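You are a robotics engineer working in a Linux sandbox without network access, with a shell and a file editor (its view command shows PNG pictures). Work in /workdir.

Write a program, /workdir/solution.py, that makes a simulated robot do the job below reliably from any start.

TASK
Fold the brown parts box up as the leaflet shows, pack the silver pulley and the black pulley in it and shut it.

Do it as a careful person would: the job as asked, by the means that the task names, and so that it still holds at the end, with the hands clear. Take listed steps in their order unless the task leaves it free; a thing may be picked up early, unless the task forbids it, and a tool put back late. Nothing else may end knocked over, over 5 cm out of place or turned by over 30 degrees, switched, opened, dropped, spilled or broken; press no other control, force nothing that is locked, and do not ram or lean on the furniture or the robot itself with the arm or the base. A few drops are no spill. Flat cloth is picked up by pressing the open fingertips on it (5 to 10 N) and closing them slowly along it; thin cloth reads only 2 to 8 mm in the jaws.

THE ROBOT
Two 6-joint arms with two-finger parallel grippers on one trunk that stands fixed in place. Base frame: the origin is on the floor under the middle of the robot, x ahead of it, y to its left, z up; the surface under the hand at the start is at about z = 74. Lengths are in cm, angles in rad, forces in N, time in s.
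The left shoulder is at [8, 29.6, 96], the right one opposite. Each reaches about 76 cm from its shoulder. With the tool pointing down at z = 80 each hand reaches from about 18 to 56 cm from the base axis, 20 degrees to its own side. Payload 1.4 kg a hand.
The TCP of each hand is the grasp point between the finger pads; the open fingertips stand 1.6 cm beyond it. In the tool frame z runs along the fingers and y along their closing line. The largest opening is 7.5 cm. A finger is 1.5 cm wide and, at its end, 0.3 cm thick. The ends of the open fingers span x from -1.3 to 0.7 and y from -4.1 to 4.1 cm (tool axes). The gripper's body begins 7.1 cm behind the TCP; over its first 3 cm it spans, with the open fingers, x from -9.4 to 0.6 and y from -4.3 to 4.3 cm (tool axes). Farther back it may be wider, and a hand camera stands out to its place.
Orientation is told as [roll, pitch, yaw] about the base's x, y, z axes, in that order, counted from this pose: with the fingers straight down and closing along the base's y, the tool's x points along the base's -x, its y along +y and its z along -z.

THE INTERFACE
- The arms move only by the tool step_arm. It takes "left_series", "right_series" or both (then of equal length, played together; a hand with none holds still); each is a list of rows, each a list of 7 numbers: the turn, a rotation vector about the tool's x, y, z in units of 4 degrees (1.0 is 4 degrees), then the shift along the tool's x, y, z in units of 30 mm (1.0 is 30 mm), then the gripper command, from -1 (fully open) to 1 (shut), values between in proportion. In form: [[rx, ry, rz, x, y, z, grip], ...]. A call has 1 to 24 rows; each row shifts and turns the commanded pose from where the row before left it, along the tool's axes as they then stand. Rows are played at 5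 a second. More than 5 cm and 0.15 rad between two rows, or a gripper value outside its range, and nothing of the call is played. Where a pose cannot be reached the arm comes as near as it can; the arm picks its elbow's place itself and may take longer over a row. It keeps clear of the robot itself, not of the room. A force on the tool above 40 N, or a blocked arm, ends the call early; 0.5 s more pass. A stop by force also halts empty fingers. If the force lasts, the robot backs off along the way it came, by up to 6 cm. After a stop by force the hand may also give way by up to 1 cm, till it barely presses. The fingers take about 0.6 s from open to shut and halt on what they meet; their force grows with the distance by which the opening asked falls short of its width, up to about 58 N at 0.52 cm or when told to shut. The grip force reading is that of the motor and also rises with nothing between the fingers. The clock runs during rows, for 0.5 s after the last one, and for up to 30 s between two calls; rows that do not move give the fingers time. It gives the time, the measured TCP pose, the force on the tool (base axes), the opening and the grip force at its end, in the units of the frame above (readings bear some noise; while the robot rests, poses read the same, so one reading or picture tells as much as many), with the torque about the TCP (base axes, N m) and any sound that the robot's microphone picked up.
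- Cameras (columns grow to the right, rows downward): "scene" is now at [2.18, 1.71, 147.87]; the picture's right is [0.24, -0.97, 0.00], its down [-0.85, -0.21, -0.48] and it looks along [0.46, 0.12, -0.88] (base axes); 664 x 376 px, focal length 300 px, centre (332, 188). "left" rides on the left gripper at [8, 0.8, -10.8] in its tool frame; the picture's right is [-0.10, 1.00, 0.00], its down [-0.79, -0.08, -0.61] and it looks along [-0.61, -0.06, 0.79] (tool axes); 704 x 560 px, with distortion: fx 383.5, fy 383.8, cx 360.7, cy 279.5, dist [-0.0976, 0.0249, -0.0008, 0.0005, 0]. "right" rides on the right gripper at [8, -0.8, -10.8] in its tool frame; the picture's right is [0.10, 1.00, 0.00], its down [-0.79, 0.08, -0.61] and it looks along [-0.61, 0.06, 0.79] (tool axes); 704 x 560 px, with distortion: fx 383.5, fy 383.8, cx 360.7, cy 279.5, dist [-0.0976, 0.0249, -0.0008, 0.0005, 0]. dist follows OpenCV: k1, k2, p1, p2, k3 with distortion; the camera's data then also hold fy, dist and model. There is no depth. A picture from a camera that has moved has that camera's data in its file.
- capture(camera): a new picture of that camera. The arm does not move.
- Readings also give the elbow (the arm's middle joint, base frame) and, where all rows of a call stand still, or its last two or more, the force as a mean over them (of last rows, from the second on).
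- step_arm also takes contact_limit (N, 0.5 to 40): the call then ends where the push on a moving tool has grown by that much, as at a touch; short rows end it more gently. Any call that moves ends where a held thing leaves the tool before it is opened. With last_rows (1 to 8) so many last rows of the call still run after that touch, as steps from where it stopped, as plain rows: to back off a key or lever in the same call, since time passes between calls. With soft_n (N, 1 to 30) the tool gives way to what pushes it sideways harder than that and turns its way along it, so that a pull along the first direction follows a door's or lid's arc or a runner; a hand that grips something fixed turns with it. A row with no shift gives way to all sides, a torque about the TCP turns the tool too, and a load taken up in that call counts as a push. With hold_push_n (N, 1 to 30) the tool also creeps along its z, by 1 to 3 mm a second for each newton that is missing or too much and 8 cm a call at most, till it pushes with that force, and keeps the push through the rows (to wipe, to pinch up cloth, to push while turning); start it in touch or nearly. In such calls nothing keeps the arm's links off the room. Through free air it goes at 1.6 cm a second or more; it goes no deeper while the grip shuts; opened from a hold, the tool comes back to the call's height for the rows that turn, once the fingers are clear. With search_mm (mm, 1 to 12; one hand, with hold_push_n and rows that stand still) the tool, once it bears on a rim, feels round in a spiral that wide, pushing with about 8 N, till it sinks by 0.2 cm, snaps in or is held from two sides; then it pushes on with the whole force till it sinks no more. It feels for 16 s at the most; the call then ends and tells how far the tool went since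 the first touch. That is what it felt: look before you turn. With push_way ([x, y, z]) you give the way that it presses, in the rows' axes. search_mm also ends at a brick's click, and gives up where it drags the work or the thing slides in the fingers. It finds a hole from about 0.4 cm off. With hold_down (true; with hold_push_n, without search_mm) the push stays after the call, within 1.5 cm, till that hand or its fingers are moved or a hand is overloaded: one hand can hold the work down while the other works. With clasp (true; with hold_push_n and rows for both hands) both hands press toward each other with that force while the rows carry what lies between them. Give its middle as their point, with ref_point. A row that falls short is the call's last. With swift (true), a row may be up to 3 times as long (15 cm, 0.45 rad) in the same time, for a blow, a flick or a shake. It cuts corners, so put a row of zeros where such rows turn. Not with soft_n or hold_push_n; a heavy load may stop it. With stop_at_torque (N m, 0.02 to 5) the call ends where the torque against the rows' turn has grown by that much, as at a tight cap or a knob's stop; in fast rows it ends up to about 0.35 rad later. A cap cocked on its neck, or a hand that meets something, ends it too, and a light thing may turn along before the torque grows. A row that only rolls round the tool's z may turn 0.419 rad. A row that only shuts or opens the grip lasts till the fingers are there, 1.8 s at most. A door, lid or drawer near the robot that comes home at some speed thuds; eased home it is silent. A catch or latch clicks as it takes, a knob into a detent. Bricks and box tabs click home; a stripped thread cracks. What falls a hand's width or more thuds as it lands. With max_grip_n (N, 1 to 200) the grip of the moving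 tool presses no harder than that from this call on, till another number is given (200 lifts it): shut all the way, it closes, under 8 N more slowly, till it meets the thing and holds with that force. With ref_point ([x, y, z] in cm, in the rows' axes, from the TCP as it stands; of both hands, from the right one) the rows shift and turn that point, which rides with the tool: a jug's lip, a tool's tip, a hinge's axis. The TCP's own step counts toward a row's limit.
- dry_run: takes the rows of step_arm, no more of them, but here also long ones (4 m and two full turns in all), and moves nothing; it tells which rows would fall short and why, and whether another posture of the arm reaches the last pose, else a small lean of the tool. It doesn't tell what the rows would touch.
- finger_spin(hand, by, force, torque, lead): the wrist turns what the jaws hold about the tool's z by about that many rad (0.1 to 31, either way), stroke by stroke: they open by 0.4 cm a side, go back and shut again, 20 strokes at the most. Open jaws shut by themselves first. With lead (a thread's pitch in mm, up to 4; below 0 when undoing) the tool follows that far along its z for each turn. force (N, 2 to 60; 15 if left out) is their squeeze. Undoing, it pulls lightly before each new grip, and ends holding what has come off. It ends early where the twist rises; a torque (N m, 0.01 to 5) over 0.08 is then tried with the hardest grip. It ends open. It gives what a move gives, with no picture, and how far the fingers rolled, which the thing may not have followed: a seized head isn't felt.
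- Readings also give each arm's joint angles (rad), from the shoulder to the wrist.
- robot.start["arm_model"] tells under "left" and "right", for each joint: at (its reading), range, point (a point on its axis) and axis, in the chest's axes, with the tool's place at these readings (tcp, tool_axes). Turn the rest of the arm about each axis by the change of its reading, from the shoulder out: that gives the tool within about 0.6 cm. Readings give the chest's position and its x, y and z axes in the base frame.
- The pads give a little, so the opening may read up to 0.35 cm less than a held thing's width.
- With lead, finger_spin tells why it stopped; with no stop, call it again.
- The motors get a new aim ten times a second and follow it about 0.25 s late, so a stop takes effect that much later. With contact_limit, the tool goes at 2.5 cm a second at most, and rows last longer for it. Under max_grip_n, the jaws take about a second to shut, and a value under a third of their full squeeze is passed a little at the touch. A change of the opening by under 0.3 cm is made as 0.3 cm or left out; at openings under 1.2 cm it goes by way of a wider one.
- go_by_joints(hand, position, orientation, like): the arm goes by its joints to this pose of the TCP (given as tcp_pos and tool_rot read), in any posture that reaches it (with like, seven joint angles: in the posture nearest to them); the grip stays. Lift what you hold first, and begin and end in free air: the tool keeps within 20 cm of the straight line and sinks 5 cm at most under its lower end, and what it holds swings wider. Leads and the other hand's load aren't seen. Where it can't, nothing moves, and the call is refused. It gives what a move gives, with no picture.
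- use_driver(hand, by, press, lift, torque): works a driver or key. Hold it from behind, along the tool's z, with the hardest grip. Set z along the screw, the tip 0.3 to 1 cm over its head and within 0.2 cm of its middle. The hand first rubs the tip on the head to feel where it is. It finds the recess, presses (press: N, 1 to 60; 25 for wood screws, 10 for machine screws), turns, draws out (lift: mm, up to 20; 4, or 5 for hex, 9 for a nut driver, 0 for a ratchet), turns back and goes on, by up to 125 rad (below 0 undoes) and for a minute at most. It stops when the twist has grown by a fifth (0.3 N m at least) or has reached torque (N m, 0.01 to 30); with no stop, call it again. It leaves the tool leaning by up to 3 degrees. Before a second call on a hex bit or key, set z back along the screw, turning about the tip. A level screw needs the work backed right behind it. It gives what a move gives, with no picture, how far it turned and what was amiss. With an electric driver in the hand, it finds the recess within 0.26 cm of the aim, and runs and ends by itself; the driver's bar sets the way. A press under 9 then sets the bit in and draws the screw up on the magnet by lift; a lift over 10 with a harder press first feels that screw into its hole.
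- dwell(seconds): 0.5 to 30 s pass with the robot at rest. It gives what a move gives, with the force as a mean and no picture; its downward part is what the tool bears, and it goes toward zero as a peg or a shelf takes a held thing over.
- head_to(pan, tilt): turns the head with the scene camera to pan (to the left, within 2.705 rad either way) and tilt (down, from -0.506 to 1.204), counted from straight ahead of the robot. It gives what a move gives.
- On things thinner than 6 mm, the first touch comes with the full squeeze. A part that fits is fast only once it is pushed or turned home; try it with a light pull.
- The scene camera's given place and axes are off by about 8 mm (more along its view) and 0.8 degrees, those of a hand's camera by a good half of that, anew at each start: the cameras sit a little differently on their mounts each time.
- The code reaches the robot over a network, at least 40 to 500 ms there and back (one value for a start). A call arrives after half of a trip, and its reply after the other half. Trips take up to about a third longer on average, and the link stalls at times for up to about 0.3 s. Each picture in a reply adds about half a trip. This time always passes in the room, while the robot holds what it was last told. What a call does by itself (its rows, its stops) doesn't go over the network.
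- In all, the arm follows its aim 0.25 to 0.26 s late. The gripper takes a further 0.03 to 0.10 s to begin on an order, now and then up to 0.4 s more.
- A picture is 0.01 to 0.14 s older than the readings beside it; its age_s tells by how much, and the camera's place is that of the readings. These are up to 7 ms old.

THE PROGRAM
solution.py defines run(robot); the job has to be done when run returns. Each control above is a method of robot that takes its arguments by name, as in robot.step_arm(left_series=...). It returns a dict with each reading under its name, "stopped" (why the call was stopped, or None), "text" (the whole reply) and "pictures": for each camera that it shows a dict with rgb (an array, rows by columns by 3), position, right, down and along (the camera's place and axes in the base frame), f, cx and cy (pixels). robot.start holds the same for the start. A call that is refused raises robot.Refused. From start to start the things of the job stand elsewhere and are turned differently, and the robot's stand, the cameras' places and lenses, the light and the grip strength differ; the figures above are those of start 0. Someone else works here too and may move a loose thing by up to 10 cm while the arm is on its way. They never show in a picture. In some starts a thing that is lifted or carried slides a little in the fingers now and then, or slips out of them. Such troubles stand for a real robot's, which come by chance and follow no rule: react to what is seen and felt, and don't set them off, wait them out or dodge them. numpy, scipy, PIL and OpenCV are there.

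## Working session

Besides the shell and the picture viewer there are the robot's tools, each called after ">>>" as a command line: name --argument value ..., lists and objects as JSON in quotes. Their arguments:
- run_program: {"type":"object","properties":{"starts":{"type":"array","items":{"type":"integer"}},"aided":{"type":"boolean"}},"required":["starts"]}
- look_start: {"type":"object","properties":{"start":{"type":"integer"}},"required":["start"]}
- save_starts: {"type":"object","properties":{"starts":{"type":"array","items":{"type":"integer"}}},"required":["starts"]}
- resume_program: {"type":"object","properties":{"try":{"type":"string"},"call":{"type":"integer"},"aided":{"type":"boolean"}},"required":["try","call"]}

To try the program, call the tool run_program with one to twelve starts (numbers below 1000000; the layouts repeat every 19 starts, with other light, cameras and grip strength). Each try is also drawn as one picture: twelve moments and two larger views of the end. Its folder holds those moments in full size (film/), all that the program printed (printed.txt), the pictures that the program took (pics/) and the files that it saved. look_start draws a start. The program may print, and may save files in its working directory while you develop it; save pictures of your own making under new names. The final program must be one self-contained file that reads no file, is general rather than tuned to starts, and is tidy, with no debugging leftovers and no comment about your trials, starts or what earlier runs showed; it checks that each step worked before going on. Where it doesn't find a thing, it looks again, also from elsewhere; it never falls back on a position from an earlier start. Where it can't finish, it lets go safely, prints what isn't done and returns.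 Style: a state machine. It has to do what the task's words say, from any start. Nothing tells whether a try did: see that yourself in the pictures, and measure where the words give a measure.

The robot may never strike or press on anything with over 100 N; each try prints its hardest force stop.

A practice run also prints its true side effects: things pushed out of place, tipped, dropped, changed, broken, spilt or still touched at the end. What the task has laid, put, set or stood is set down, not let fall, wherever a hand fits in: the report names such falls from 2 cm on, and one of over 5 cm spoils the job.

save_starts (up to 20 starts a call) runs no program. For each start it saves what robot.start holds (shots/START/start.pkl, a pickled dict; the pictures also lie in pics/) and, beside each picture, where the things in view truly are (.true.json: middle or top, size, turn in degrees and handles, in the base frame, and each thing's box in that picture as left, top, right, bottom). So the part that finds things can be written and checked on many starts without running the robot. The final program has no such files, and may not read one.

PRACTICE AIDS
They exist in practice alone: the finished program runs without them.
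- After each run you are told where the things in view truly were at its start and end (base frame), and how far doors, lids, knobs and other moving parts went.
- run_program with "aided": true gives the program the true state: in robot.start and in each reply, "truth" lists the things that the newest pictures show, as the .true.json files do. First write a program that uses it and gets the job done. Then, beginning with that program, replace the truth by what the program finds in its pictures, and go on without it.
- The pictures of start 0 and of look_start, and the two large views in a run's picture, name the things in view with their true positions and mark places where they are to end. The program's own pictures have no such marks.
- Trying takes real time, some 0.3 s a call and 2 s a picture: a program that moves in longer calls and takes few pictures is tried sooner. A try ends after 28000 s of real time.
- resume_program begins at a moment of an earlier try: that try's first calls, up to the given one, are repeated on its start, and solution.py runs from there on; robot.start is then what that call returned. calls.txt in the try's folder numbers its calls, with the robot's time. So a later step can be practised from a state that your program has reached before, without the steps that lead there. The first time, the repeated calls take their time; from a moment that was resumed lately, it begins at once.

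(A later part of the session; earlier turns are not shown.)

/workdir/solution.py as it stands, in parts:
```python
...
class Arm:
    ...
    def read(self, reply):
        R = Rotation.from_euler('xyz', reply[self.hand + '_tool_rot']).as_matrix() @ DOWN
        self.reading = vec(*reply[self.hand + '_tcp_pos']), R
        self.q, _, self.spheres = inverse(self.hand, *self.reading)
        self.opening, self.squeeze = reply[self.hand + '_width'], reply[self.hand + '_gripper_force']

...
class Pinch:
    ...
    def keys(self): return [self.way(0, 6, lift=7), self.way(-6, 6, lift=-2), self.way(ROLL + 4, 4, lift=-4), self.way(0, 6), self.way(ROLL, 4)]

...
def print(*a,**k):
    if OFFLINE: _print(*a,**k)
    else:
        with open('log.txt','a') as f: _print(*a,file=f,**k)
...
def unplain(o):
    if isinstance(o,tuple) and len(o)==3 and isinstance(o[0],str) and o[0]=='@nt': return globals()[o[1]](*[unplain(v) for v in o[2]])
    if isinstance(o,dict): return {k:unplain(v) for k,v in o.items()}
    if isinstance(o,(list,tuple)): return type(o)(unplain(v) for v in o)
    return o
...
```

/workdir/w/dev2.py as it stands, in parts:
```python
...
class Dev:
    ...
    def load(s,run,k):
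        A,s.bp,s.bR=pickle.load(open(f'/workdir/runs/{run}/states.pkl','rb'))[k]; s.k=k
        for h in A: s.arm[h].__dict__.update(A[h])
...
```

```bash
cd /workdir; cat s/g_ready.py s/j_lid.py s/x_dev.py; cat w/off.py
```

```text
    # ---- getting ready

    def survey(self):
        """Find the blank and what stands round it with the scene camera."""
        self.rig.rest()
        for pan, tilt in ((0.1, 1.02), (0.45, 0.95), (-0.3, 0.95)):
            self.rig.call('head_to', pan=pan, tilt=tilt)
            self.scene, self.box = None, Frame.on_table(42, 15, 0)
            view = self.view('scene')
            search_box(view, self.angles, 22, 60)
            fit_box([view], self.angles, FIXED, (24, 12, 6, 3))
            if view.fit(self.angles) > 0.45:
                self.box, self.rig.bench = view.box.flat(), Bench(view)
                return self.spot_pulleys(view)
        raise Setback('the blank is not in sight')

    def viewpoints(self, hand, height, count=8):
        """Poses in which a hand's camera sees much of the blank, with the joints as different as may be."""
        arm, random = self.arms[hand], np.random.default_rng(0)
        tips = random.uniform((27, -15, TABLE + height), (56, 40, TABLE + height + 5), (2500, 3))
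        axes = np.array([tool(*angles) for angles in random.uniform((-120, -30, -28), (120, 20, 28), (len(tips), 3))])
        seen = arm.mount.into(np.einsum('nji,nkj->nki', axes, self.box.out(RIM[RIM_CREASE == 0][::4]) - tips[:, None]) + TIP)
        u, v = np.moveaxis(np.abs(seen[..., :2] / np.maximum(seen[..., 2:], 0.1) + [0, 0.3]), -1, 0)
        merit = np.sum((u < 0.8) * (v < 0.36) * np.minimum(1, 25 / np.linalg.norm(seen, axis=-1)), 1) * (self.rig.room(hand, tips, axes)[0] > 0.2)
        good = np.argsort(-merit)[:max(20, np.sum(merit > 0.55 * merit.max()))]
        joints, chosen = arm.posture(tips[good], axes[good])[0] * [2, 2, 2, 1, 1, 0.7], [0]
        while len(chosen) < count:
            chosen.append(np.argmax(cdist(joints, joints[chosen]).min(1)))
        return [(tips[i], axes[i]) for i in good[chosen]]

    def calibrate(self, hand, height):
        """Learn from a hand's pictures of the blank where its camera and fingertips truly are."""
        arm, sightings = self.arms[hand], []
        first = not arm.offset.any()
        for tip, R in self.viewpoints(hand, height):
            self.rig.travel(hand, tip, R, OPEN)
            view = self.view(hand)
            arm.find_fingertips(view)
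            view.play = vec(0.08, 0.08, 0.1, 3, 3, 2)
            if first:
                search_box(view, self.angles, 6, 9)
            fit_box([view], self.angles, FIXED, (40, 24, 24, 12, 6, 3, 2))
            self.note('sighting', hand, view.fit(self.angles), self.box.into(view.box.p), np.degrees(rotvec(view.box.R @ self.box.R.T)))
            if view.fit(self.angles) > 0.45:
                sightings.append((arm.q, view.camera_for(self.box)))
                if first:
                    arm.calibrate(sightings)
        self.rig.park(hand)
        before = self.box
        self.sense()
        if apart(self.box, before) > 0.7 or len(sightings) < 4:
            arm.forget(first)
            raise Setback(f'the {hand} hand has not seen the blank well')
        self.box = before
        self.note('calibrated', hand, arm.calibrate(sightings), np.degrees(arm.offset), arm.shift, len(arm.apexes), np.std(arm.apexes, 0))

    def calibrate_scene(self):
        view = self.view('scene')
        view.play = vec(0.015, 0.015, 0.06, 1.5, 1.5, 1)
        fit_box([view], self.angles, FIXED, (24, 12, 6, 3, 2))
        self.scene = view.camera_for(self.box)

    def choose_home(self):
        """The place on the mat where the blank suits both hands best."""
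        places = [vec(x, 8, yaw) for x in np.arange(32, 46, 0.5) for yaw in range(-12, 13, 3)]
        self.home = min(places, key=lambda p: abs(p[0] - 40) + abs(p[2]) / 5 + 100 * (not self.fits(Frame.on_table(*p))))

    # ---- the pulleys

    def spot_pulleys(self, view=None):
        """Note where the loose pulleys lie, and return the places of those that are in the box."""
        if view is None:
            self.rig.rest()
        places = self.rig.bench.spot_pulleys(view or self.view('scene'), self.arms.values())
        self.note('pulleys', places)
        if len(places) < 2:
            raise Setback('a pulley is not in sight')
        inside = [(np.abs(self.box.into(vec(*place, TABLE))[:2]) < (8, 7)).all() and self.angles['front wall'] > 80 for place in places]
        self.rig.bench.pulleys = [place for place, packed in zip(places, inside) if not packed]
        return [place for place, packed in zip(places, inside) if packed]

    def grasp_at(self, place, upright):
        """The best hand and tool axes for a pulley at a place, and their worth."""
        grasps = [(hand, tool(yaw, pitch)) for hand in SIGN for yaw in range(-180, 180, 15) for pitch in ((0, -10, 10) if upright else (0, -15, -28, -40, 15, 28))]
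        options = [(hand, [Way(self.box.into(vec(*place, TABLE) + grip_offset(R) + Z * dz), self.box.R.T @ R, OPEN) for dz in (0, 8)],
                    0.15 * abs(R[2, 0]) + 0.15 * (hand == 'left')) for hand, R in grasps]
        bench, loose = self.rig.bench, self.rig.bench.pulleys
        bench.pulleys = [other for other in loose if other is not place]
        others = [vec(*other, TABLE) + ring(PULLEY_RADIUS, z) for other in bench.pulleys for z in (1, PULLEY_HEIGHT)]
        worth, i = self.best(options, np.concatenate([Shape(self.angles).rims(), *map(self.box.into, others)]))
        bench.pulleys = loose
        return *grasps[i], worth

    def take(self, place, upright):
        """Pick up the pulley that lies near a place by its rim."""
        bench = self.rig.bench
        bench.pulleys = [other for other in bench.pulleys if other is not place]
        hand, R, worth = self.grasp_at(place, upright)
        self.note('grasp', hand, place, R[:, 0], float(worth))
        if worth == -np.inf:
            raise Setback('the hands do not reach a pulley')
        arm = self.arms[hand]
        self.rig.park(OTHER[hand])

        def way(lift, width=None, rows=1): return Way(self.box.into(vec(*place, TABLE) + grip_offset(R) + Z * lift), self.box.R.T @ R, width, rows=rows)
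        self.approach(hand, way(8, OPEN))
        for reach, lift in ((3, 3.2), (1.5, 0)):
            place = ring_place(self.view(hand), place, reach)
            self.note('ring', place)
            if place is None:
                raise Setback('the pulley has moved')
            self.steer(hand, [way(lift, rows=5)], tries=2, max_grip_n=200)
        self.move(hand, [way(0, 0.0, 6), way(0, 0.0, 3)], max_grip_n=45)
        self.load = hand
        self.move(hand, [way(1.5, rows=3)])
        self.note('gripped', arm.opening, arm.squeeze)
        self.check_load()

    def check_load(self):
        if not 4.4 < self.arms[self.load].opening < 5.7:
            raise Setback('the pulley is not in the fingers')

    def put(self, spots, over):
        """Carry the pulley, that high over the mat, to the best of some spots and set it down there."""
        hand, arm = self.load, self.arms[self.load]
        (tip, R), wide = arm.goal, arm.opening + 1.4
        height, options = TABLE + over + grip_offset(R)[2], []
        for spot, spin in product(spots, range(-120, 121, 15)):
            end = spot + grip_offset(about(Z, spin) @ R)
            track = [(vec(*(tip + t * (end - tip))[:2], height), t) for t in np.linspace(0, 1, 5)] + [(end + Z * 8, 1), (end, 1)]
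            options.append((hand, [Way(self.box.into(p), self.box.R.T @ about(Z, t * spin) @ R, wide) for p, t in track], 0.0002 * abs(spin)))
        worth, i = self.best(options, Shape(self.angles).rims())
        self.note('put', float(worth), options[i][1][-1].tip)
        if worth == -np.inf:
            raise Setback('the hand does not reach a place for the pulley')
        *track, above, down = [way._replace(width=None) for way in options[i][1]]
        self.steer(hand, [track[0]._replace(rows=4)])
        self.steer(hand, [way._replace(rows=3) for way in track[1:]], tries=2)
        self.check_load()
        self.set_down(down, wide)

    def set_down(self, way, wide):
        hand, arm = self.load, self.arms[self.load]
        self.steer(hand, [way._replace(tip=way.tip + Z * 0.8, rows=5)])
        self.move(hand, [way._replace(push=-Z * 6, rows=5), way._replace(push=-Z * 2, rows=3)])
        arm.width, self.load = arm.opening, None
        self.move(hand, [way._replace(width=wide, rows=4), way._replace(tip=way.tip + Z * 8, rows=6)], max_grip_n=200)

    def in_the_way(self, place): return place[1] > -23 or self.grasp_at(place, True)[2] < 0.15

    def clear_away(self):
        """Put the pulleys where they are out of the way and easy to pick up."""
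        bench = self.rig.bench
        for _ in range(5):
            self.spot_pulleys()
            pending = [place for place in bench.pulleys if self.in_the_way(place)]
            if not pending:
                return
            self.take(min(pending, key=lambda place: place[1]), False)
            spots = np.array([(x, y, TABLE) for x in range(30, 50, 3) for y in ((-26, -29) if self.load == 'right' else (-3, -6, -9))], float)
            self.put(spots[(bench.on_mat(spots) > 4) & (bench.gap(spots) > 7) & (cdist(spots, self.box.out(RIM)).min(1) > 5)], 4)
        raise Setback('the pulleys are still in the way')

    def pack(self):
        for _ in range(5):
            packed = self.spot_pulleys()
            if len(packed) == 2:
                return
            self.take(self.rig.bench.pulleys[0], True)
            spots = self.box.out([(x, 1.5, CARD) for x in (-3.7, 3.7)])
            self.put(sorted(spots, key=lambda spot: -min([np.linalg.norm(spot[:2] - place) for place in packed], default=0))[:2 - len(packed)], 5.3)
        raise Setback('the pulleys are not both in the box')

    # ---- the lid

    def lid_at(self, swing):
        """The lid's frame when it has swung that far from the mat; the back wall stands up first."""
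        back = np.clip(swing - self.angles['lid'], 0, 90)
        return Shape({**self.angles, 'back wall': back, 'lid': swing - back}).frame('lid')

    def floor_holds(self):
        """Ways to hold the box down by the front of its floor."""
        rims, spots = Shape(self.angles).rims(), ((-5, -4), (0, -4), (5, -4), (0, -3))
        return [(hand, [Way(vec(*spot, CARD + tip_drop(R, 0)) + off, R, 0.0) for off in (-8 * R[:, 2], NONE, -2 * Z)], 0.001 * lean)
                for hand in SIGN for R, lean in upright_tools((0, 14, 27)) for spot in spots], rims

    def raise_back(self):
        """Take the lid by a wing and swing it up, so that the back wall stands."""
        def way(grip, swing, width=0.0, back=0.0, rows=1, pull=0.0):
            _, side, y, lean = grip
            wing, lid = Shape(self.angles).frame(side + ' wing'), self.lid_at(swing)
            R = lid.R @ about(Y, lean * SIGN[side]) @ lid.R.T @ about(X, np.interp(swing, (0, 45, 75), (-10, -10, 12))) @ tool(-90)
            point = wing.out(vec(-SIGN[side] * (8.68 + 1.2), y, 0)) - Z * CARD / 2
            return Way(lid.out(point) - R[:, 2] * back, R, width, lid.R[:, 1] * pull, rows)
        grips, (holds, rims) = list(product(SIGN, SIGN, (18.5, 20, 21.5), (8,))), self.floor_holds()
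        options = [(g[0], [way(g, 0, 4, 7)] + [way(g, swing) for swing in (0, 50, 75)] + [way(g, 42, 4, 8)], 0.01 * (g[2] - 18.5)) for g in grips]
        i, j = self.choose(lambda: self.best_pair(options, holds, (), rims), 'the lid', 0.07)
        grip, hand, (holder, (_, hold, _), _) = grips[i], grips[i][0], holds[j]
        self.note('raise', grip, holder, hold.tip, hold.R[:, 2])
        self.rig.park(hand)
        self.hold_down(holder, hold, 16)
        self.hover(hand, way(grip, 0, 4, 7))
        self.steer(hand, [way(grip, 0, 4, rows=4)], tries=2)
        self.move(hand, [way(grip, 0, rows=7)], max_grip_n=10)
        for stage in np.array_split(np.linspace(0, 75, 16), 4):
            self.steer(hand, [way(grip, swing, pull=2) for swing in stage], axes=(0.5, 0.5, 0.5))
            self.note('held')
        self.rig.wait(15)
        self.note('held')
        self.move(hand, [way(grip, swing) for swing in np.linspace(75, 42, 7)])
        self.move(hand, [way(grip, 42, 4, rows=5), way(grip, 42, 4, 8)], max_grip_n=200)
        self.let_go(holder)
        self.sense(None, [('back wall', 0, 95), ('lid', -10, 60)])

    def close_lid(self):
        """One hand pushes the lid over from behind and then backs the box. The other takes the lid over, bends the flap
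        in with its front finger and leads it down behind the front wall, where its spring keeps the lid shut."""
        now, handover, lean = self.angles['back wall'] + self.angles['lid'], 153, 16

        def pushing(pusher, swing, off=0.0):
            _, yaw, slant, x = pusher
            R, lid = about(X, -np.interp(swing, (80, 125), (slant, 40))) @ tool(yaw), self.lid_at(swing)
            reach = (np.r_[finger_corners(R, 0), finger_corners(R, 3)] @ lid.R[:, 2]).max()
            return Way(lid.out(vec(x, np.interp(swing, (25, 100, handover), (24, 25, 19)), -CARD / 2 - reach - off)), R, 0.0)

        def backing(pusher, x, off=NONE, push=0.0, rows=1):
            R = about(X, -25) @ tool(pusher[1])
            return Way(vec(x, 8.16 + CARD / 2 - finger_corners(R, 0)[:, 1].min(), 2.4) + off, R, 0.0, -Y * push, rows)

        def guiding(guide, swing, ahead=0.0, off=0.0, roll=lean, pull=0.0, press=0.0, rows=1):
            _, yaw, pitch, x = guide
            lid, Q = self.lid_at(swing), about(X, 180 + roll)
            rear = vec(x, 27.5 - OPEN / cosd(lean) + ahead, -CARD / 2 - off - tip_drop(tool(yaw, pitch), 0))
            return Way(lid.out(rear - Q @ Y * OPEN / 2), lid.R @ Q @ tool(yaw, pitch), OPEN, lid.R @ vec(0, -pull, press), rows)
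        pushers = list(product(SIGN, range(-120, 121, 30), (45, 55), (-5, -2, 2, 5)))
        guides = list(product(SIGN, (0, 180), (-20, -10, 0, 10), (-3, 0, 3)))
        options = [(p[0], [pushing(p, handover), backing(p, 0)], 0.003 * (55 - p[2]) + 0.0003 * abs(p[1])) for p in pushers]
        whole = [(p[0], [pushing(p, now, 2)] + [pushing(p, swing) for swing in (75, 110)], 0) for p in pushers]
        second = [(g[0], [guiding(g, handover, 3, 5), guiding(g, handover, 3), guiding(g, 172), guiding(g, 180, roll=-4)], 0.002 * abs(g[2])) for g in guides]

        def plan():
            room = self.rate(whole)[0]
            return self.best_pair([(hand, ways, penalty + 0.22 - min(0.22, self.worth(r, 0))) for (hand, ways, penalty), r in zip(options, room)], second)
        i, j = self.choose(plan, 'the lid', 0.05)
        pusher, guide = pushers[i], guides[j]
        hand, other = pusher[0], guide[0]
        self.note('close', pusher, guide)
        self.rig.park(other)
        start = pushing(pusher, now, 2)
        behind = start.tip + Y * (4 * cosd(now) + 2)
        self.approach(hand, start._replace(tip=behind + Z * 6), 22)
        self.steer(hand, [start._replace(tip=behind), start])
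        for stage in np.array_split(np.linspace(now, handover, 28), 7):
            self.steer(hand, [pushing(pusher, swing) for swing in stage], axes=(0.5, 0.5, 0.5))
            self.note('held')
        self.angles.update({'back wall': 90, 'lid': handover - 90})
        self.approach(other, guiding(guide, handover, 3, 5), 18)
        self.mark('hover')
        self.steer(other, [guiding(guide, handover + 2, 3, rows=5)], tries=2)
        self.move(hand, [pushing(pusher, handover, 2), backing(pusher, guide[3], vec(0, 2, 5))])
        self.steer(hand, [backing(pusher, guide[3], Y * 1.2, rows=4), backing(pusher, guide[3], Y * 0.3, rows=3)])
        self.mark('backed')
        for ahead, pull in ((2, 0), (1.3, 2), (0.6, 4), (0, 6), (0, 7)):
            self.rig.move({hand: [backing(pusher, guide[3], push=pull, rows=3)], other: [guiding(guide, handover + 4, ahead, pull=pull, rows=3)]}, self.box)
            self.note('held')
        for swing in np.linspace(handover + 6, 172, 6):
            self.steer(other, [guiding(guide, swing, pull=7, rows=2)], axes=Z)
            self.note('held')
        self.mark('tucked')
        self.rig.move({hand: [backing(pusher, guide[3], push=1, rows=4)], other: [guiding(guide, 174, 0.3, roll=10, press=2, rows=4)]}, self.box)
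        self.note('held')
        self.move(other, [guiding(guide, 177, 0.8, roll=2, press=5, rows=4), guiding(guide, 180, 0.8, roll=-4, press=12, rows=5)])
        self.note('held')
        self.move(hand, [backing(pusher, guide[3], Y * 1.5, rows=3), backing(pusher, guide[3], vec(0, 4, 9))])
        self.rig.wait(15)
        self.mark('pressed')
        self.let_go(other)
        for _ in range(3):
            self.rig.wait(10)
            self.truth()
            self.note('held')

import pickle, glob
np.set_printoptions(precision=2,suppress=True,linewidth=200)
SHORT={'left side':'LS','right side':'RS','left front ear':'LFE','right front ear':'RFE','left back ear':'LBE','right back ear':'RBE','front wall':'FW','wall top':'WT','inner wall':'IW','back wall':'BW','lid':'LID','left wing':'LW','right wing':'RW','flap':'FL'}
QUIET=[]
_print=print
def print(*a,**k):
    if OFFLINE: _print(*a,**k)
    else:
        with open('log.txt','a') as f: _print(*a,file=f,**k)
OFFLINE='OFFLINE' in globals()
STD=('clock','left_','right_','chest','head pan','left joints','right joints','stops so far')
def notes(r): return ' | '.join(l for l in r['text'].split('\n') if not l.startswith(STD))
def true_state(r):
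    A={}; box=None; P={}
    for t in r.get('truth') or []:
        n=t['name']; m=n[16:].replace('lid ','') if n[16:]!='lid' else 'lid'
        if n=='brown parts box': box=(*t['centre'],t['yaw'],t['tilt'])
        elif m in SHORT: A[m]=t['now']
        elif 'pulley' in n: P[n.split()[0]]=t['centre']
    return box,A,P
def true_frame(r):
    T={t['name']:t for t in r['truth']}; a=[];b=[]
    for n,k,v in (('','centre',(0,0)),(' left side','pivot',(-9.15,0)),(' right side','pivot',(9.15,0)),(' front wall','pivot',(0,-8.16)),(' back wall','pivot',(0,8.16))):
        n='brown parts box'+n
        if n in T: a.append(complex(*v)); b.append(complex(*T[n][k][:2]))
    if len(a)<2: return None
    a=np.array(a);b=np.array(b); z=np.sum((b-b.mean())*np.conj(a-a.mean())); z/=abs(z); c=b.mean()-z*a.mean()
    return Frame.on_table(c.real,c.imag,math.degrees(np.angle(z)))
def true_text(r):
    box,A,P=true_state(r)
    return ' '.join(f'{SHORT[k]}={A[k]:.0f}' for k in SHORT if k in A and abs(A[k])>1.5 and SHORT[k] not in QUIET)+' B'+str(box).replace(' ','')
class DevJob(Job):
    verbose=False; patience=2
    def __init__(s,robot,run=None,k=0):
        super().__init__(robot); s.k=k; s.r=robot.start; s.states={}; call=s.rig.call
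        def logged(name,**kw):
            try: r=call(name,**kw)
            finally: s.k+=1
            s.r={**s.r,**r}
            if name!='capture' and notes(r) and name!='go_by_joints': print('   NOTE',s.k,notes(r)[:250])
            if s.verbose and name=="step_arm": s.show(*[h for h in SIGN if h+"_series" in kw and s.box.into(s.arms[h].goal[0])[2]<5.9 and not (s.arms[h].width==OPEN and s.verbose==2)])
            return r
        s.rig.call=logged
        if run: s.restore(run,k)
    def show(s,*hands):
        for h in hands:
            a=s.arms[h]; tip,R=a.actual()
            print(' ',s.k,h[0],'to',s.box.into(a.goal[0]),'err',(tip-a.goal[0])@s.box.R,(np.degrees(rotvec(R@a.goal[1].T))@s.box.R).round(1),'w%.1f/%.1f g%.1f'%(a.opening,a.width,a.squeeze),'F',(np.array(s.r[h+'_ft_force'])@s.box.R).round(0),true_text(s.r))
    def mark(s,label=''):
        s.states[s.k]=({h:dict(a.__dict__) for h,a in s.arms.items()},{k:v for k,v in s.__dict__.items() if k not in('rig','arms','r','states','k','verbose','raw','tA','tB')},s.rig.bench)
        pickle.dump(plain(s.states),open('states2.pkl','wb')); print('MARK',s.k,label,'t=%.0f'%s.r['clock'],true_text(s.r))
    def restore(s,run,k):
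        A,D,s.rig.bench=unplain(pickle.load(open(glob.glob(f'/workdir/runs/{run}*/states2.pkl')[0],'rb')))[k]; s.__dict__.update(D)
        for h in A: s.arms[h].__dict__.update({'trim':NONE,**A[h]})
    def note(s,*a): print(s.k,*[round(float(v),2) if isinstance(v,float) else v for v in a],true_text(s.r) if a[0]=='held' else '')
    trust=True
    def view(s,camera):
        v=super().view(camera); s.raw.append(dict(cam=camera,pic=dict(s.r['pictures'][camera]),eye=v.camera)); s.tA.update(true_state(s.r)[1]); s.tB=true_frame(s.r) or s.tB
        return v
    raw=[]; tA={}; tB=None
    def sense(s,hand=None,changed=()):
        s.raw=[]; s.tA={}; before=(s.box,dict(s.angles))
        try: views=super().sense(hand,changed)
        finally: pickle.dump(plain(dict(raw=s.raw,before=before,changed=changed,box=s.tB,angles=s.tA)),open(f'sense_{s.k:03d}.pkl','wb'))
        bad={k:(s.angles[k],v) for k,v in s.tA.items() if abs(s.angles[k]-v)>3.5 and k not in('wall top','inner wall')}
        if 'wall top' in s.tA and 'inner wall' in s.tA and abs(s.angle('inner wall')-s.tA['wall top']-s.tA['inner wall'])>4: bad.update({k:(s.angles[k],s.tA[k]) for k in('wall top','inner wall')})
        sh=Shape(s.angles); ag=[v.agreement(sh)[0] for v in views]
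        if any(abs(a-b)>6 for a,b in bad.values()) or changed or s.verbose or ag[0].mean()<0.25: print('  see',s.k,hand,(s.tB.into(s.box.p) if s.tB else None),' '.join('%d/%.2f'%(len(a),a.mean()) for a in ag if len(a)),*[f'{SHORT[n]}={s.angles[n]:.0f}' for n,_,_ in changed],*[f'BAD {SHORT[k]} {a:.0f} true {b:.0f}' for k,(a,b) in bad.items()])
        if s.trust:
            if 'wall top' in s.tA and 'inner wall' in s.tA and abs(s.angles['wall top']-s.tA['wall top'])>7: s.angles.update({k:s.tA[k] for k in('wall top','inner wall')}); bad.pop('wall top',0); bad.pop('inner wall',0)
            for k,(a,b) in bad.items():
                if abs(a-b)>7: s.angles[k]=b
        return views
    def drag(s,goal):
        super().drag(goal); s.mark('dragged')
    def truth(s):
        s.rig.call('capture',camera='scene'); s.box=true_frame(s.r) or s.box; s.angles.update(true_state(s.r)[1])
    def calibrate(s,hand,height):
        super().calibrate(hand,height); s.note('  true box',s.tB and s.tB.into(s.box.p),s.tB and s.box.yaw-s.tB.yaw)
    def set_scene(s):
        s.scene=None; s.truth(); v=s.view('scene'); v.play=vec(.015,.015,.06,1.5,1.5,1); fit_box([v],s.angles,dict.fromkeys(s.angles,0.01),(24,12,6,3,2))
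        s.scene=Frame(s.box.R@v.box.R.T@v.camera.R,s.box.out(v.box.into(v.camera.p)))
def plain(o):
    if isinstance(o,Bench): return ('@nt','mkbench',[plain(o.__dict__)])
    if isinstance(o,tuple) and hasattr(o,'_fields'): return ('@nt',type(o).__name__,[plain(v) for v in o])
    if isinstance(o,dict): return {k:plain(v) for k,v in o.items()}
    if isinstance(o,(list,tuple)): return type(o)(plain(v) for v in o)
    return o
def unplain(o):
    if isinstance(o,tuple) and len(o)==3 and isinstance(o[0],str) and o[0]=='@nt': return globals()[o[1]](*[unplain(v) for v in o[2]])
    if isinstance(o,dict): return {k:unplain(v) for k,v in o.items()}
    if isinstance(o,(list,tuple)): return type(o)(unplain(v) for v in o)
    return o
def mkbench(d):
    b=Bench.__new__(Bench); b.__dict__.update(d); return b
OFFLINE=1
import sys,glob,pickle,time
src=''.join(open(f).read() for f in sorted(glob.glob('/workdir/s/[a-x]_*.py')))
exec(src)
def loadv(f):
    d=unplain(pickle.load(open(f,'rb'))); p=d['pic']
    cam=d['eye'] or Frame(np.array([p['right'],p['down'],p['along']]).T,p['position'])
    return View(p,cam,d['box']),d
def draw(v,angles,sc=1):
    im=cv2.resize(v.rgb,None,fx=sc,fy=sc,interpolation=cv2.INTER_CUBIC); sh=Shape(angles); e=v.edges(sh)
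    if not len(e.panel): return im
    _,st,cl=v.answers(e,2 if v.close else 1)
    for p,s,c,b,g in zip(e.pixels,st.max(1),cl,e.bare,e.sign):
        col=(0,0,255) if not c else (255,0,0) if s<0.035 else (0,255,0) if b else (255,255,0) if g==1 else (0,255,255) if g<0 else (255,255,255)
        cv2.circle(im,tuple(np.round(((p+.5)*sc-.5)*16).astype(int).tolist()),int(14 if sc==1 else 20),col,-1,cv2.LINE_AA,4)
    return im
def mont(ims,cols,out='/workdir/w/a.png'):
    H=max(i.shape[0] for i in ims);W=max(i.shape[1] for i in ims); o=np.zeros((H*((len(ims)+cols-1)//cols),W*cols,3),'u1')
    for k,i in enumerate(ims): o[k//cols*H:k//cols*H+i.shape[0],k%cols*W:k%cols*W+i.shape[1]]=i
    cv2.imwrite(out,o[...,::-1])
def ang(A): return ' '.join(f'{SHORT[k]}={A[k]:.1f}' for k in A if abs(A[k])>1.5)
def loads(f):
    d=unplain(pickle.load(open(f,'rb'))); box=d['before'][0].flat()
    return [View(r['pic'],r['eye'],box) for r in d['raw']],d
class Fake:
    class Refused(Exception): pass
    def __init__(s): s.start=pickle.load(open('/workdir/shots/6/start.pkl','rb'))
def job(run,k):
    j=DevJob(Fake(),run,k); return j
class Stop(Exception): pass
def dry(j,f,*a):
    """run a step up to its first call to the robot"""
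    def stop(*a,**k): raise Stop()
    j.rig.call=stop; j.rig.park=stop; box=j.box; t=time.time()
    j.drag=lambda g: setattr(j,'box',g)
    try: getattr(j,f)(*a)
    except Stop: pass
    except Setback as e: print('SETBACK',e)
    print('  %.1fs'%(time.time()-t)); j.box=box
def table(j,f,*a,xs=(33,36,39,42,45,48),ys=(-2,2,6,10,14),yaw=0):
    print(f,a,'yaw',yaw)
    for y in ys:
        row=[]
        for x in xs:
            j.box=Frame.on_table(x,y,yaw)
            def ch(plan,what,good=0): row.append(plan()[0]); raise Stop
            j.choose=ch
            try: getattr(j,f)(*a)
            except Stop: pass
        print(y,np.array(row).round(2))
```

```bash
cd /workdir; ls runs | tail -15; ls runs/122*; tail -45 runs/122*/printed.txt | cut -c1-230; ls w/*.png | head -30
```

```text
121_start6
122_start6
123_start1
123_start16
123_start17
123_start2
123_start7
124_start1
124_start6
124_start7
124_start9
125_start0
125_start6
125_start7
125_start9
calls.txt
film
film.png
pics
printed.txt
sense_776.pkl
sense_788.pkl
solution.py
states2.pkl
769 worth the lid 0.15 
769 raise ('left', 'left', 21.5, 8) right [ 0.   -3.    0.37] [ 0.    0.45 -0.89] 
780 held BW=11 LW=97 RW=101 FL=100 B(42.0,0.6,74.1,-5.0,0)
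781 held BW=29 LID=4 LW=97 RW=101 FL=100 B(42.0,0.6,74.2,-5.0,1)
782 held BW=48 LID=4 LW=97 RW=101 FL=100 B(42.0,0.6,74.5,-5.0,3)
783 held BW=68 LID=4 LW=97 RW=101 FL=100 B(42.0,0.6,74.5,-5.0,3)
784 held BW=68 LID=4 LW=97 RW=101 FL=100 B(41.9,0.6,74.5,-4.0,3)
  see 788 None [-0.07 -0.05  0.  ] 529/0.45 BW=32 LID=1 BAD RS 88 true 92 BAD RW 97 true 101 BAD WT 85 true 82 BAD IW 98 true 96
MARK 788 bw BW=32 LW=96 RW=101 FL=100 B(41.9,0.6,74.1,-4.0,0)
796 gripped 4.91 26.0 
{'silver': [52.4, -10.5, 75.3], 'black': [37.8, 3.2, 75.6]}
MARK 803 black BW=32 LW=96 RW=101 B(41.9,0.6,74.1,-4.0,0)
810 gripped 5.31 30.6 
{'silver': [45.6, 2.8, 75.6], 'black': [37.8, 3.2, 75.6]}
MARK 819 silver BW=32 RW=101 B(41.9,0.6,74.1,-4.0,0)
819 worth the lid 0.19 
819 close ('left', 0, 55, 3) right [-5.   -4.    0.57] [ 0.32  0.32 -0.89] 
826 held BW=41 LW=96 RW=101 FL=100 B(41.9,0.6,74.1,-4.0,0)
827 held BW=54 LID=4 LW=96 RW=101 FL=100 B(41.9,0.6,74.1,-4.0,0)
828 held BW=67 LID=7 LW=96 RW=101 FL=100 B(41.9,0.6,74.1,-4.0,0)
829 held BW=81 LID=8 LW=96 RW=101 FL=100 B(41.9,0.6,74.1,-4.0,0)
830 held BW=91 LID=11 LW=96 RW=101 FL=100 B(41.9,0.6,74.1,-4.0,0)
831 held BW=91 LID=25 LW=96 RW=101 FL=100 B(41.9,0.6,74.1,-4.0,0)
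MARK 833 120 BW=91 LID=25 LW=96 RW=101 FL=100 B(41.9,0.6,74.1,-4.0,0)
834 held BW=91 LID=30 LW=96 RW=101 FL=100 B(41.9,0.6,74.1,-4.0,0)
835 held BW=91 LID=37 LW=96 RW=101 FL=100 B(41.9,0.6,74.1,-4.0,0)
836 held BW=91 LID=44 LW=96 RW=101 FL=100 B(41.9,0.6,74.1,-4.0,0)
837 held BW=91 LID=52 LW=96 RW=101 FL=100 B(41.9,0.6,74.1,-4.0,0)
838 held BW=91 LID=59 LW=96 RW=101 FL=100 B(41.9,0.6,74.1,-4.0,0)
839 held BW=91 LID=67 LW=96 RW=101 FL=100 B(41.9,0.6,74.1,-4.0,0)
840 held BW=91 LID=75 LW=96 RW=101 FL=100 B(41.9,0.6,74.1,-4.0,0)
841 held BW=91 LID=83 LW=96 RW=101 FL=100 B(41.9,0.6,74.1,-4.0,0)
842 held BW=91 LID=88 LW=96 RW=101 FL=100 B(41.9,0.6,74.1,-4.0,0)
MARK 846 pressed BW=91 LID=92 LW=96 RW=101 FL=103 B(41.9,0.6,74.1,-4.0,0)
MARK 849 closed BW=52 LID=56 LW=96 RW=101 FL=100 B(41.9,0.6,74.1,-4.0,0)
w/a.png
w/m0.png
w/m1.png
```

```bash
cd /workdir; cat runs/122*/solution.py | sed -n '/^def run(robot)/,$p'; grep -n "MARK" runs/121*/printed.txt | tail -5; python3 - <<'E'
exec(open('/workdir/w/off.py').read())
S=unplain(pickle.load(open(glob.glob('/workdir/runs/121*/states2.pkl')[0],'rb')))
print(S.keys()); v=S[769]; print(len(v), v[0]['left'].keys(), v[1].keys())
E
```

```text
def run(robot):
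    j=DevJob(robot,'121',769); QUIET[:]='LBE','RBE','LFE','RFE','FW','WT','IW','LS','RS'
    j.raise_back(); j.mark('bw'); j.truth()
    j.pulleys={'silver':(52.4,-10.5),'black':(29.3,-18.9)}
    j.rig.park('left')
    for n,spot in (('black',(-4,2.5)),('silver',(4,2.5))):
        j.take('right',n); j.put('right',spot,CARD); j.truth(); print(true_state(j.r)[2]); j.mark(n)
    j.close_lid(); j.truth(); j.mark('closed')
4:MARK 739 dragged LW=87 B(42.1,0.6,74.1,-5.0,0)
28:MARK 769 lw LW=100 B(42.0,0.6,74.2,-5.0,0)
dict_keys([739, 769])
3 dict_keys(['hand', 'mount', 'eye', 'apex', 'offset', 'shift', 'reading', 'q', 'opening', 'squeeze', 'width', 'aim', 'goal', 'push', 'trim', 'in_step']) dict_keys(['box', 'angles', 'scene', 'home'])
```

```bash
cd /workdir; cat s/d_eye.py
```

```text
# ---------------------------------------------------------------- seeing the box

Edges = namedtuple('Edges', 'points pixels across panel sign bare gated')
FIXED = dict.fromkeys(NAMES[1:], 0.01)      # doubt about the creases in a fit that only places the box


def disc(size): return cv2.getStructuringElement(cv2.MORPH_ELLIPSE, (size, size))


class View:
    """A picture with the place of its camera, and the box as that camera has it."""

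    def __init__(self, picture, camera, box=None):
        self.camera, self.box, self.rgb = camera, box, picture['rgb']
        self.focal, self.centre = vec(picture['f'], picture.get('fy', picture['f'])), vec(picture['cx'], picture['cy'])
        self.lens, self.close = vec(*picture.get('dist', np.zeros(5))), 'dist' in picture
        self.play = vec(0.012, 0.012, 0.06, 1.5, 1.5, 0.5) if self.close else vec(0.002, 0.002, 0.06, 1.5, 1.5, 0.05)
        self.size = vec(*self.rgb.shape[1::-1])
        soft = cv2.GaussianBlur(self.rgb.astype('f4'), (0, 0), 1.0 if self.close else 0.6) + 2
        self.red, self.warm = np.log(soft[..., 0] / soft[..., 1]), np.log(soft[..., 1] / soft[..., 2])
        brown = (self.red > 0.06) & (self.red + self.warm > 0.3)
        self.level = float(np.percentile(soft[..., 0][brown], 75)) if brown.sum() > 50 else 180.0
        self.card, self.mat = brown & (soft[..., 0] > 0.2 * self.level), (self.red < -0.04) & (self.warm > 0.08)
        foreign = cv2.morphologyEx((~self.card & ~self.mat).astype('u1'), cv2.MORPH_OPEN, disc(9 if self.close else 5))
        shade = cv2.GaussianBlur(self.rgb.astype('f4'), (0, 0), 0.7) @ np.array([1, -0.4, -0.2], 'f4') / self.level
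        self.layers = np.dstack([shade, self.card, self.mat, cv2.dilate(foreign, disc(9 if self.close else 3))]).astype('f4')

    def camera_for(self, box):
        """Where the camera has to be if that is the true place of the box."""
        return Frame(box.R @ self.box.R.T @ self.camera.R, box.out(self.box.into(self.camera.p)))

    def project(self, points):
        seen = self.camera.into(points)
        u, v = np.moveaxis(np.clip(seen[..., :2] / np.maximum(seen[..., 2:], 1e-3), -1.6, 1.6), -1, 0)
        (k1, k2, p1, p2, _), r2 = self.lens, u * u + v * v
        k = 1 + k1 * r2 + k2 * r2 * r2
        return np.stack([u * k + 2 * p1 * u * v + p2 * (r2 + 2 * u * u), v * k + p1 * (r2 + 2 * v * v) + 2 * p2 * u * v], -1) * self.focal + self.centre

    def rays(self, pixels):
        flat = cv2.undistortPoints(((np.reshape(pixels, (-1, 1, 2)) - self.centre) / self.focal), np.eye(3), self.lens)[:, 0]
        return np.c_[flat, np.ones(len(flat))] @ self.camera.R.T

    def on_level(self, pixels, z):
        rays = self.rays(pixels)
        return self.camera.p + rays * (z - self.camera.p[2]) / np.minimum(rays[:, 2:], -1e-3)

    def shows(self, pixels, margin=6): return ((pixels > margin) & (pixels < self.size - margin)).all(-1)

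    @staticmethod
    def sample(image, pixels):
        pixels = pixels.astype('f4')
        return cv2.remap(image, pixels[..., 0], pixels[..., 1], cv2.INTER_LINEAR, borderMode=cv2.BORDER_REPLICATE)

    def edges(self, shape):
        """The edges of the box that this camera should see, and what each should look like."""
        eye, R = self.box.into(self.camera.p), shape.R[RIM_PANEL]
        side = np.sign(np.einsum('ij,ij->i', eye - shape.p, shape.R[:, :, 2]))[RIM_PANEL]
        bend = np.where(RIM_CREASE > 0, shape.angles[RIM_CREASE], 0)
        back = CARD / 2 * np.tan(np.radians(np.clip(bend * side, 0, 120)) / 2)
        out, up = np.einsum('nij,nj->ni', R, RIM_OUT), R[:, :, 2] * side[:, None]
        near = np.einsum('nij,nj->ni', R, RIM) + shape.p[RIM_PANEL] - out * back[:, None] + up * CARD / 2
        sight = (eye - near) / np.linalg.norm(eye - near, axis=1, keepdims=True)
        facing, cut = np.sum(sight * up, 1), (RIM_CREASE == 0) & (np.sum(sight * out, 1) > 0.15)
        shaded = (side < 0) & (up[:, 2] < 0.5)
        keep = ((RIM_CREASE <= 0) | ((np.abs(bend) > 25) & (facing > 0.15))) & (cut | ~shaded | (facing > (0.2 if self.close else 0.5)))
        far = keep & cut & self.close & ~shaded & (np.sum(sight * out, 1) > 0.5)
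        index = np.r_[np.nonzero(keep)[0], np.nonzero(far)[0]]
        points, beyond = np.r_[near[keep], (near - up * CARD)[far]], np.r_[(near - up * CARD * cut[:, None])[keep], (near - up * CARD)[far]]
        out, up, is_far = out[index], up[index], np.arange(len(index)) >= keep.sum()
        fluted = (cut & (np.abs(RIM_OUT[:, 0]) > 0.7))[index] & ~is_far
        pixels = self.project(self.box.out(points))
        along = self.project(self.box.out(points + 0.05 * np.cross(out, up))) - pixels
        across = along[:, ::-1] * [1, -1] / (np.linalg.norm(along, axis=1, keepdims=True) + 1e-9)
        across *= np.sign(np.sum(across * (self.project(self.box.out(points + 0.05 * (out - up * cut[index, None]))) - pixels), 1))[:, None]
        hits = shape.hits(eye, points - eye)
        hits[RIM_PANEL[index], np.arange(len(index))] = np.inf
        seen = self.shows(pixels) & (hits.min(0) > 1 - 0.1 / np.linalg.norm(points - eye, axis=1)) & (np.linalg.norm(along, axis=1) > 0.05)
        behind = self.rays(self.project(self.box.out(beyond)) + across * (4 if self.close else 1.5)) @ self.box.R
        bare, slot = np.isinf(shape.hits(eye, behind).min(0)), RIM_CREASE[index] < 0
        sign = np.where(is_far, -1, np.where(bare | slot | (cut & ~shaded)[index], 1, 0))
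        seen &= ~(is_far & bare) & (self.close | ~slot)
        points = points - up * CARD / 2 * (fluted & bare)[:, None]
        pixels = self.project(self.box.out(points))
        return Edges(*(a[seen] for a in (points, pixels, across, RIM_PANEL[index], sign, bare, ~slot)))

    def answers(self, edges, reach):
        """Offsets across each edge in pixels, how well the picture shows it at each, and whether it is in the clear."""
        look = 24 if self.close else 8
        steps = np.arange(-2 * reach - look, 2 * reach + look + 1) / 2
        shade, card, mat, hidden = np.moveaxis(self.sample(self.layers, edges.pixels[:, None] + edges.across[:, None] * steps[:, None]), -1, 0)

        def at(layer, shift): return layer[:, look + shift:len(steps) - look + shift]
        def ahead(layer): return np.max([at(layer, shift) for shift in range(4, look + 1, 4)], 0)
        drop, sign = at(shade, -2) - at(shade, 2), edges.sign[:, None]
        fitting = np.where(sign > 0, at(card, -5) * np.where(edges.bare[:, None], ahead(mat), ahead(card)), np.maximum(at(card, 5), at(card, 9 if self.close else 5)))
        clear = at(hidden, 0) < 0.5
        strength = np.where(sign == 0, 0.8 * np.abs(drop), sign * drop) * np.where(edges.gated[:, None], fitting, 1) * clear
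        return steps[look:-look], strength, clear[:, 2 * reach]

    def agreement(self, shape):
        """How well the picture bears out the edges of this shape: for each, from below 0 up to 1, and its panel."""
        edges = self.edges(shape)
        if not len(edges.panel):
            return np.zeros(0), edges.panel
        _, strength, clear = self.answers(edges, 2 if self.close else 1)
        return (np.minimum(strength.max(1) / 0.1, 1.35) - 0.35)[clear], edges.panel[clear]

    def fit(self, angles, ignored=()):
        """How well the picture bears out the box as a whole."""
        agreement, panels = self.agreement(Shape(angles))
        agreement = agreement[~CARRIES[[NAMES.index(name) for name in ignored]].any(0)[panels]]
        return agreement.sum() / max(len(agreement), 60)

    def matches(self, shape, reach, ignored):
        """The edges of the shape, each with the pixel where the picture shows it, and a weight."""
        edges = self.edges(shape)
        edges = Edges(*(a[~ignored[edges.panel] & (edges.bare | (reach <= 6))] for a in edges))
        if not len(edges.panel):
            return edges, np.zeros(0), np.zeros(0)
        steps, strength, _ = self.answers(edges, reach)
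        best = np.argmax((strength * np.exp(-0.5 * (steps / reach) ** 2))[:, 1:-1], 1) + 1
        a, b, c = (strength[np.arange(len(best)), best + d] for d in (-1, 0, 1))
        offset = steps[best] + 0.25 * np.clip((a - c) / np.minimum(a - 2 * b + c, -1e-6), -2, 2)
        weight = np.clip((b - 0.025) / 0.1, 0, 1) * np.where(edges.bare, 1, 0.5)
        return edges, np.sum(edges.across * edges.pixels, 1) + offset, weight


def fit_box(views, angles, doubt, reaches, ignored=()):
    """Move the box in each view, and bend its creases, till its edges lie on those in the pictures."""
    n, first = 6 * len(views), vec(0, *(angles[name] for name in NAMES[1:]))
    left_out = CARRIES[[NAMES.index(name) for name in ignored]].any(0)
    firmness = 1 / np.r_[np.ravel([view.play for view in views]), 1, [doubt[name] for name in NAMES[1:]]] ** 2
    state, starts = np.zeros(n + len(NAMES)), [view.box for view in views]
    shape = Shape(angles)
    for reach in reaches:
        found = [view.matches(shape, reach if view.close else math.ceil(reach / 3), left_out) for view in views]
        flat = [np.einsum('nji,nj->ni', shape.R[edges.panel], edges.points - shape.p[edges.panel]) for edges, _, _ in found]
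        for _ in range(3):
            normal, slope = np.diag(firmness), firmness * state
            axes, hinges = np.einsum('ijk,ik->ij', shape.R, AXIS), np.einsum('ijk,ik->ij', shape.R, HINGE) + shape.p
            for v, (view, (edges, target, weight)) in enumerate(zip(views, found)):
                points = np.einsum('nij,nj->ni', shape.R[edges.panel], flat[v]) + shape.p[edges.panel]
                where = [np.sum(edges.across * view.project(view.box.out(points + d)), 1) for d in (NONE, *0.01 * np.eye(3))]
                miss, lean = where[0] - target, (np.array(where[1:]) - where[0]).T / 0.01
                J = np.zeros((len(miss), len(state)))
                J[:, 6 * v:6 * v + 6] = np.c_[np.cross(points, lean), lean]
                J[:, n:] = np.einsum('ni,nji->nj', lean, np.cross(axes, points[:, None] - hinges)) * CARRIES[:, edges.panel].T * math.pi / 180
                scale = max(0.6, (reach if view.close else reach / 3) / 5)
                weight = weight / (1 + (miss / scale) ** 2) / (2 * scale) ** 2
                normal, slope = normal + J.T @ (J * weight[:, None]), slope + J.T @ (weight * miss)
            state = state - np.linalg.solve(normal, slope)
            for view, start, change in zip(views, starts, state[:n].reshape(-1, 6)):
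                view.box = Frame(start.R @ turn(change[:3]), start.out(change[3:]))
            angles = dict(zip(NAMES[1:], (first + state[n:])[1:]))
            shape = Shape(angles)
    return angles


def scan_angle(views, angles, name, low, high):
    """The angle of one crease that the pictures bear out best; the wall top turns under an inner wall that keeps its slope."""
    i = NAMES.index(name)
    lever = 1.5 if name == 'wall top' else np.abs(np.cross(RIM[CARRIES[i][RIM_PANEL]] - HINGE[i], AXIS[i])).max()
    trials = [{**angles, 'inner wall': angles['inner wall'] + (name == 'wall top') * (angles[name] - a), name: a}
              for a in np.arange(low, high, 9 / lever)]
    return max(trials, key=lambda trial: sum(view.agreement(Shape(trial))[0].sum() * (1 if view.close else 0.6) for view in views))


def search(view, contrast, inner, outer, xs, ys, yaws=(0,)):
    """Places (x, y, yaw) on the table, and how well the inner points of a pattern stand out against the outer ones at each."""
    spots = np.array([(x, y, TABLE) for x in xs for y in ys])

    def mean(points, yaw):
        pixels = view.project(spots[:, None] + points @ about(Z, yaw).T)
        return (view.sample(contrast, pixels) * view.shows(pixels, 0)).mean(1)
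    return np.array([(x, y, yaw) for yaw in yaws for x, y, _ in spots]), np.concatenate([mean(inner, yaw) - mean(outer, yaw) for yaw in yaws])


def around(middle, reach, step): return middle + np.arange(-reach, reach + step / 2, step)
def ring(radius, z, count=20): return np.array([(radius * cosd(a), radius * sind(a), z) for a in np.arange(count) * 360 / count])


def search_box(view, angles, reach, spin):
    """Put the box of a view where its outline best parts brown from the rest, that far and that much turned from where it was."""
    box, edges = view.box, view.edges(Shape(angles))
    pick, width = np.nonzero(edges.bare)[0][::3], 12 if view.close else 3
    if len(pick) > 5:
        depth = view.camera.into(box.out(edges.points[pick]))[:, 2:]
        inner, outer = (box.into(view.camera.p + depth * view.rays(edges.pixels[pick] + edges.across[pick] * d)) for d in (-width, width))
        contrast = cv2.GaussianBlur(view.card.astype('f4') - view.mat, (0, 0), 0.7 * width)
        step = 0.5 if view.close else 1
        places, scores = search(view, contrast, inner, outer, around(box.p[0], reach, step), around(box.p[1], reach, step), around(box.yaw, spin, 3))
        view.box = Frame.on_table(*places[np.argmax(scores)])


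def finger_apex(rgb, guess, reach=26):
    """The pixel of a dark fingertip that points up in a hand's picture, or None."""
    x0, y0 = int(guess[0]) - reach - 14, int(guess[1]) - reach
    cut = rgb[y0:y0 + 2 * reach + 20, x0:x0 + 2 * reach + 28, 1].astype('f4')
    big = cv2.resize(cv2.GaussianBlur(cut, (0, 0), 0.6), None, fx=4, fy=4, interpolation=cv2.INTER_CUBIC)
    dark, light = np.percentile(big[-40:], 12), np.median(big[:60])
    for _ in range(2):
        count, labels, stats, _ = cv2.connectedComponentsWithStats(cv2.morphologyEx((big < (dark + light) / 2).astype('u1'), cv2.MORPH_OPEN, disc(13)))
        if light < 1.5 * dark + 8 or count < 2:
            return None
        ys, xs = np.nonzero(labels == 1 + np.argmax(stats[1:, 4]))
        top, near = ys.min(), ys < ys.min() + 12
        if top < 16 or np.ptp(xs[near]) > 60:
            return None
        x = int(xs[near].mean())
        light, dark = np.median(big[top - 16:top - 8, max(x - 16, 0):x + 16]), np.median(big[top + 12:top + 24, max(x - 4, 0):x + 4])
    return (vec(xs[near].mean(), np.percentile(ys[near], 5)) + 0.5) / 4 - 0.5 + [x0, y0]


# ---------------------------------------------------------------- seeing the bench

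PULLEY_HEIGHT, PULLEY_RADIUS = 2.6, 2.7
LEAFLET_HALF, LEAFLET_TOP = 21, vec(12.6, 0, 26.8)      # half its width; its upper edge from the middle of its foot


class Bench:
    """The mat, and the leaflet and the loose pulleys on it."""

    def __init__(self, view):
        self.pulleys = []
        blank = cv2.convexHull(view.project(view.box.out(RIM)).astype('i4'))
        covered = cv2.fillConvexPoly(np.zeros(view.mat.shape, 'u1'), blank, 1)
        beside = (cv2.dilate(covered, disc(15)) > 0) & view.mat
        mat = view.mat & (np.abs(view.red - np.median(view.red[beside])) < 0.22)
        labels = cv2.connectedComponents(cv2.morphologyEx(mat.astype('u1'), cv2.MORPH_OPEN, disc(5)), connectivity=4)[1]
        main = labels == np.argmax(np.bincount(labels[beside])[1:]) + 1
        corners = cv2.convexHull(np.argwhere(main | (covered > 0) & view.card)[:, ::-1].astype('i4'))
        self.outline = view.on_level(corners, TABLE)[:, :2].astype('f4')

        def border(inset):
            return np.array([vec(0, y, 0) + unit(LEAFLET_TOP) * inset for y in np.linspace(-20, 20, 20)] +
                            [LEAFLET_TOP * t + Y * side * (LEAFLET_HALF - inset) for t in np.linspace(0.04, 0.25, 6) for side in (-1, 1)])
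        contrast, place = cv2.GaussianBlur((~view.card & ~view.mat).astype('f4') - view.mat, (0, 0), 1), vec(66, 15, 0)
        for inset, reaches, steps in ((2, (24, 33, 36), (1.5, 1.5, 4)), (0.6, (2, 2, 4), (0.25, 0.5, 1))):
            places, scores = search(view, contrast, border(inset), border(-inset), *map(around, place, reaches, steps))
            place = places[np.argmax(scores)]
        self.leaflet = Frame.on_table(*place)

    def on_mat(self, points):
        """How far inside the mat's edge points lie."""
        return np.array([cv2.pointPolygonTest(self.outline, (float(p[0]), float(p[1])), True) for p in points])

    def leaflet_gap(self, points):
        x, y, z = np.moveaxis(self.leaflet.into(points), -1, 0)
        return np.max([(z * LEAFLET_TOP[0] - x * LEAFLET_TOP[2]) / np.linalg.norm(LEAFLET_TOP), np.abs(y) - LEAFLET_HALF, z - LEAFLET_TOP[2]], 0)

    def gap(self, points):
        """How far points are from the leaflet and the loose pulleys."""
        return np.min([self.leaflet_gap(points)] + [np.maximum(np.linalg.norm(points[..., :2] - place, axis=-1) - PULLEY_RADIUS, points[..., 2] - TABLE - PULLEY_HEIGHT)
                                                    for place in self.pulleys], 0)

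    def spot_pulleys(self, view, arms):
        """The two best round things in a scene picture that are neither mat nor card, nor part of an arm or the leaflet."""
        dark = view.rgb[..., 0] < 0.45 * view.level
        contrast = cv2.GaussianBlur((~view.mat & (~view.card | dark | (view.red > 0.35))).astype('f4'), (0, 0), 0.7)
        places, scores = search(view, contrast, np.r_[ring(0.8, 2.4, 6), ring(2, 2.4)], ring(4.2, 1.6), np.arange(16, 80, 0.5), np.arange(-50, 50, 0.5))
        found = []
        while len(found) < 2 and scores.max() > 0.4:
            top = vec(*places[np.argmax(scores), :2], TABLE + PULLEY_HEIGHT)
            scores[np.linalg.norm(places[:, :2] - top[:2], axis=1) < 4] = 0
            sight = top + np.outer(np.arange(60), unit(view.camera.p - top))
            hidden = min(self.leaflet_gap(sight).min(), *((cdist(sight, arm.spheres) - RADII).min() for arm in arms)) < 2.5
            if self.on_mat([top])[0] > 0 and not hidden:
                found.append(top[:2])
        return found


def ring_place(view, near, reach, level=0.0):
    """The place of the pulley whose red ring a hand's picture shows within that reach of a place, or None."""
    contrast, top = np.clip(view.red, 0, 0.5).astype('f4'), level + PULLEY_HEIGHT
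    for reach, step in ((reach, 0.25), (0.3, 0.05)):
        places, scores = search(view, contrast, ring(1.5, top), np.r_[ring(0.9, top), ring(2.1, top)], around(near[0], reach, step), around(near[1], reach, step))
        near = places[np.argmax(scores), :2]
    return near if scores.max() > 0.2 else None
```

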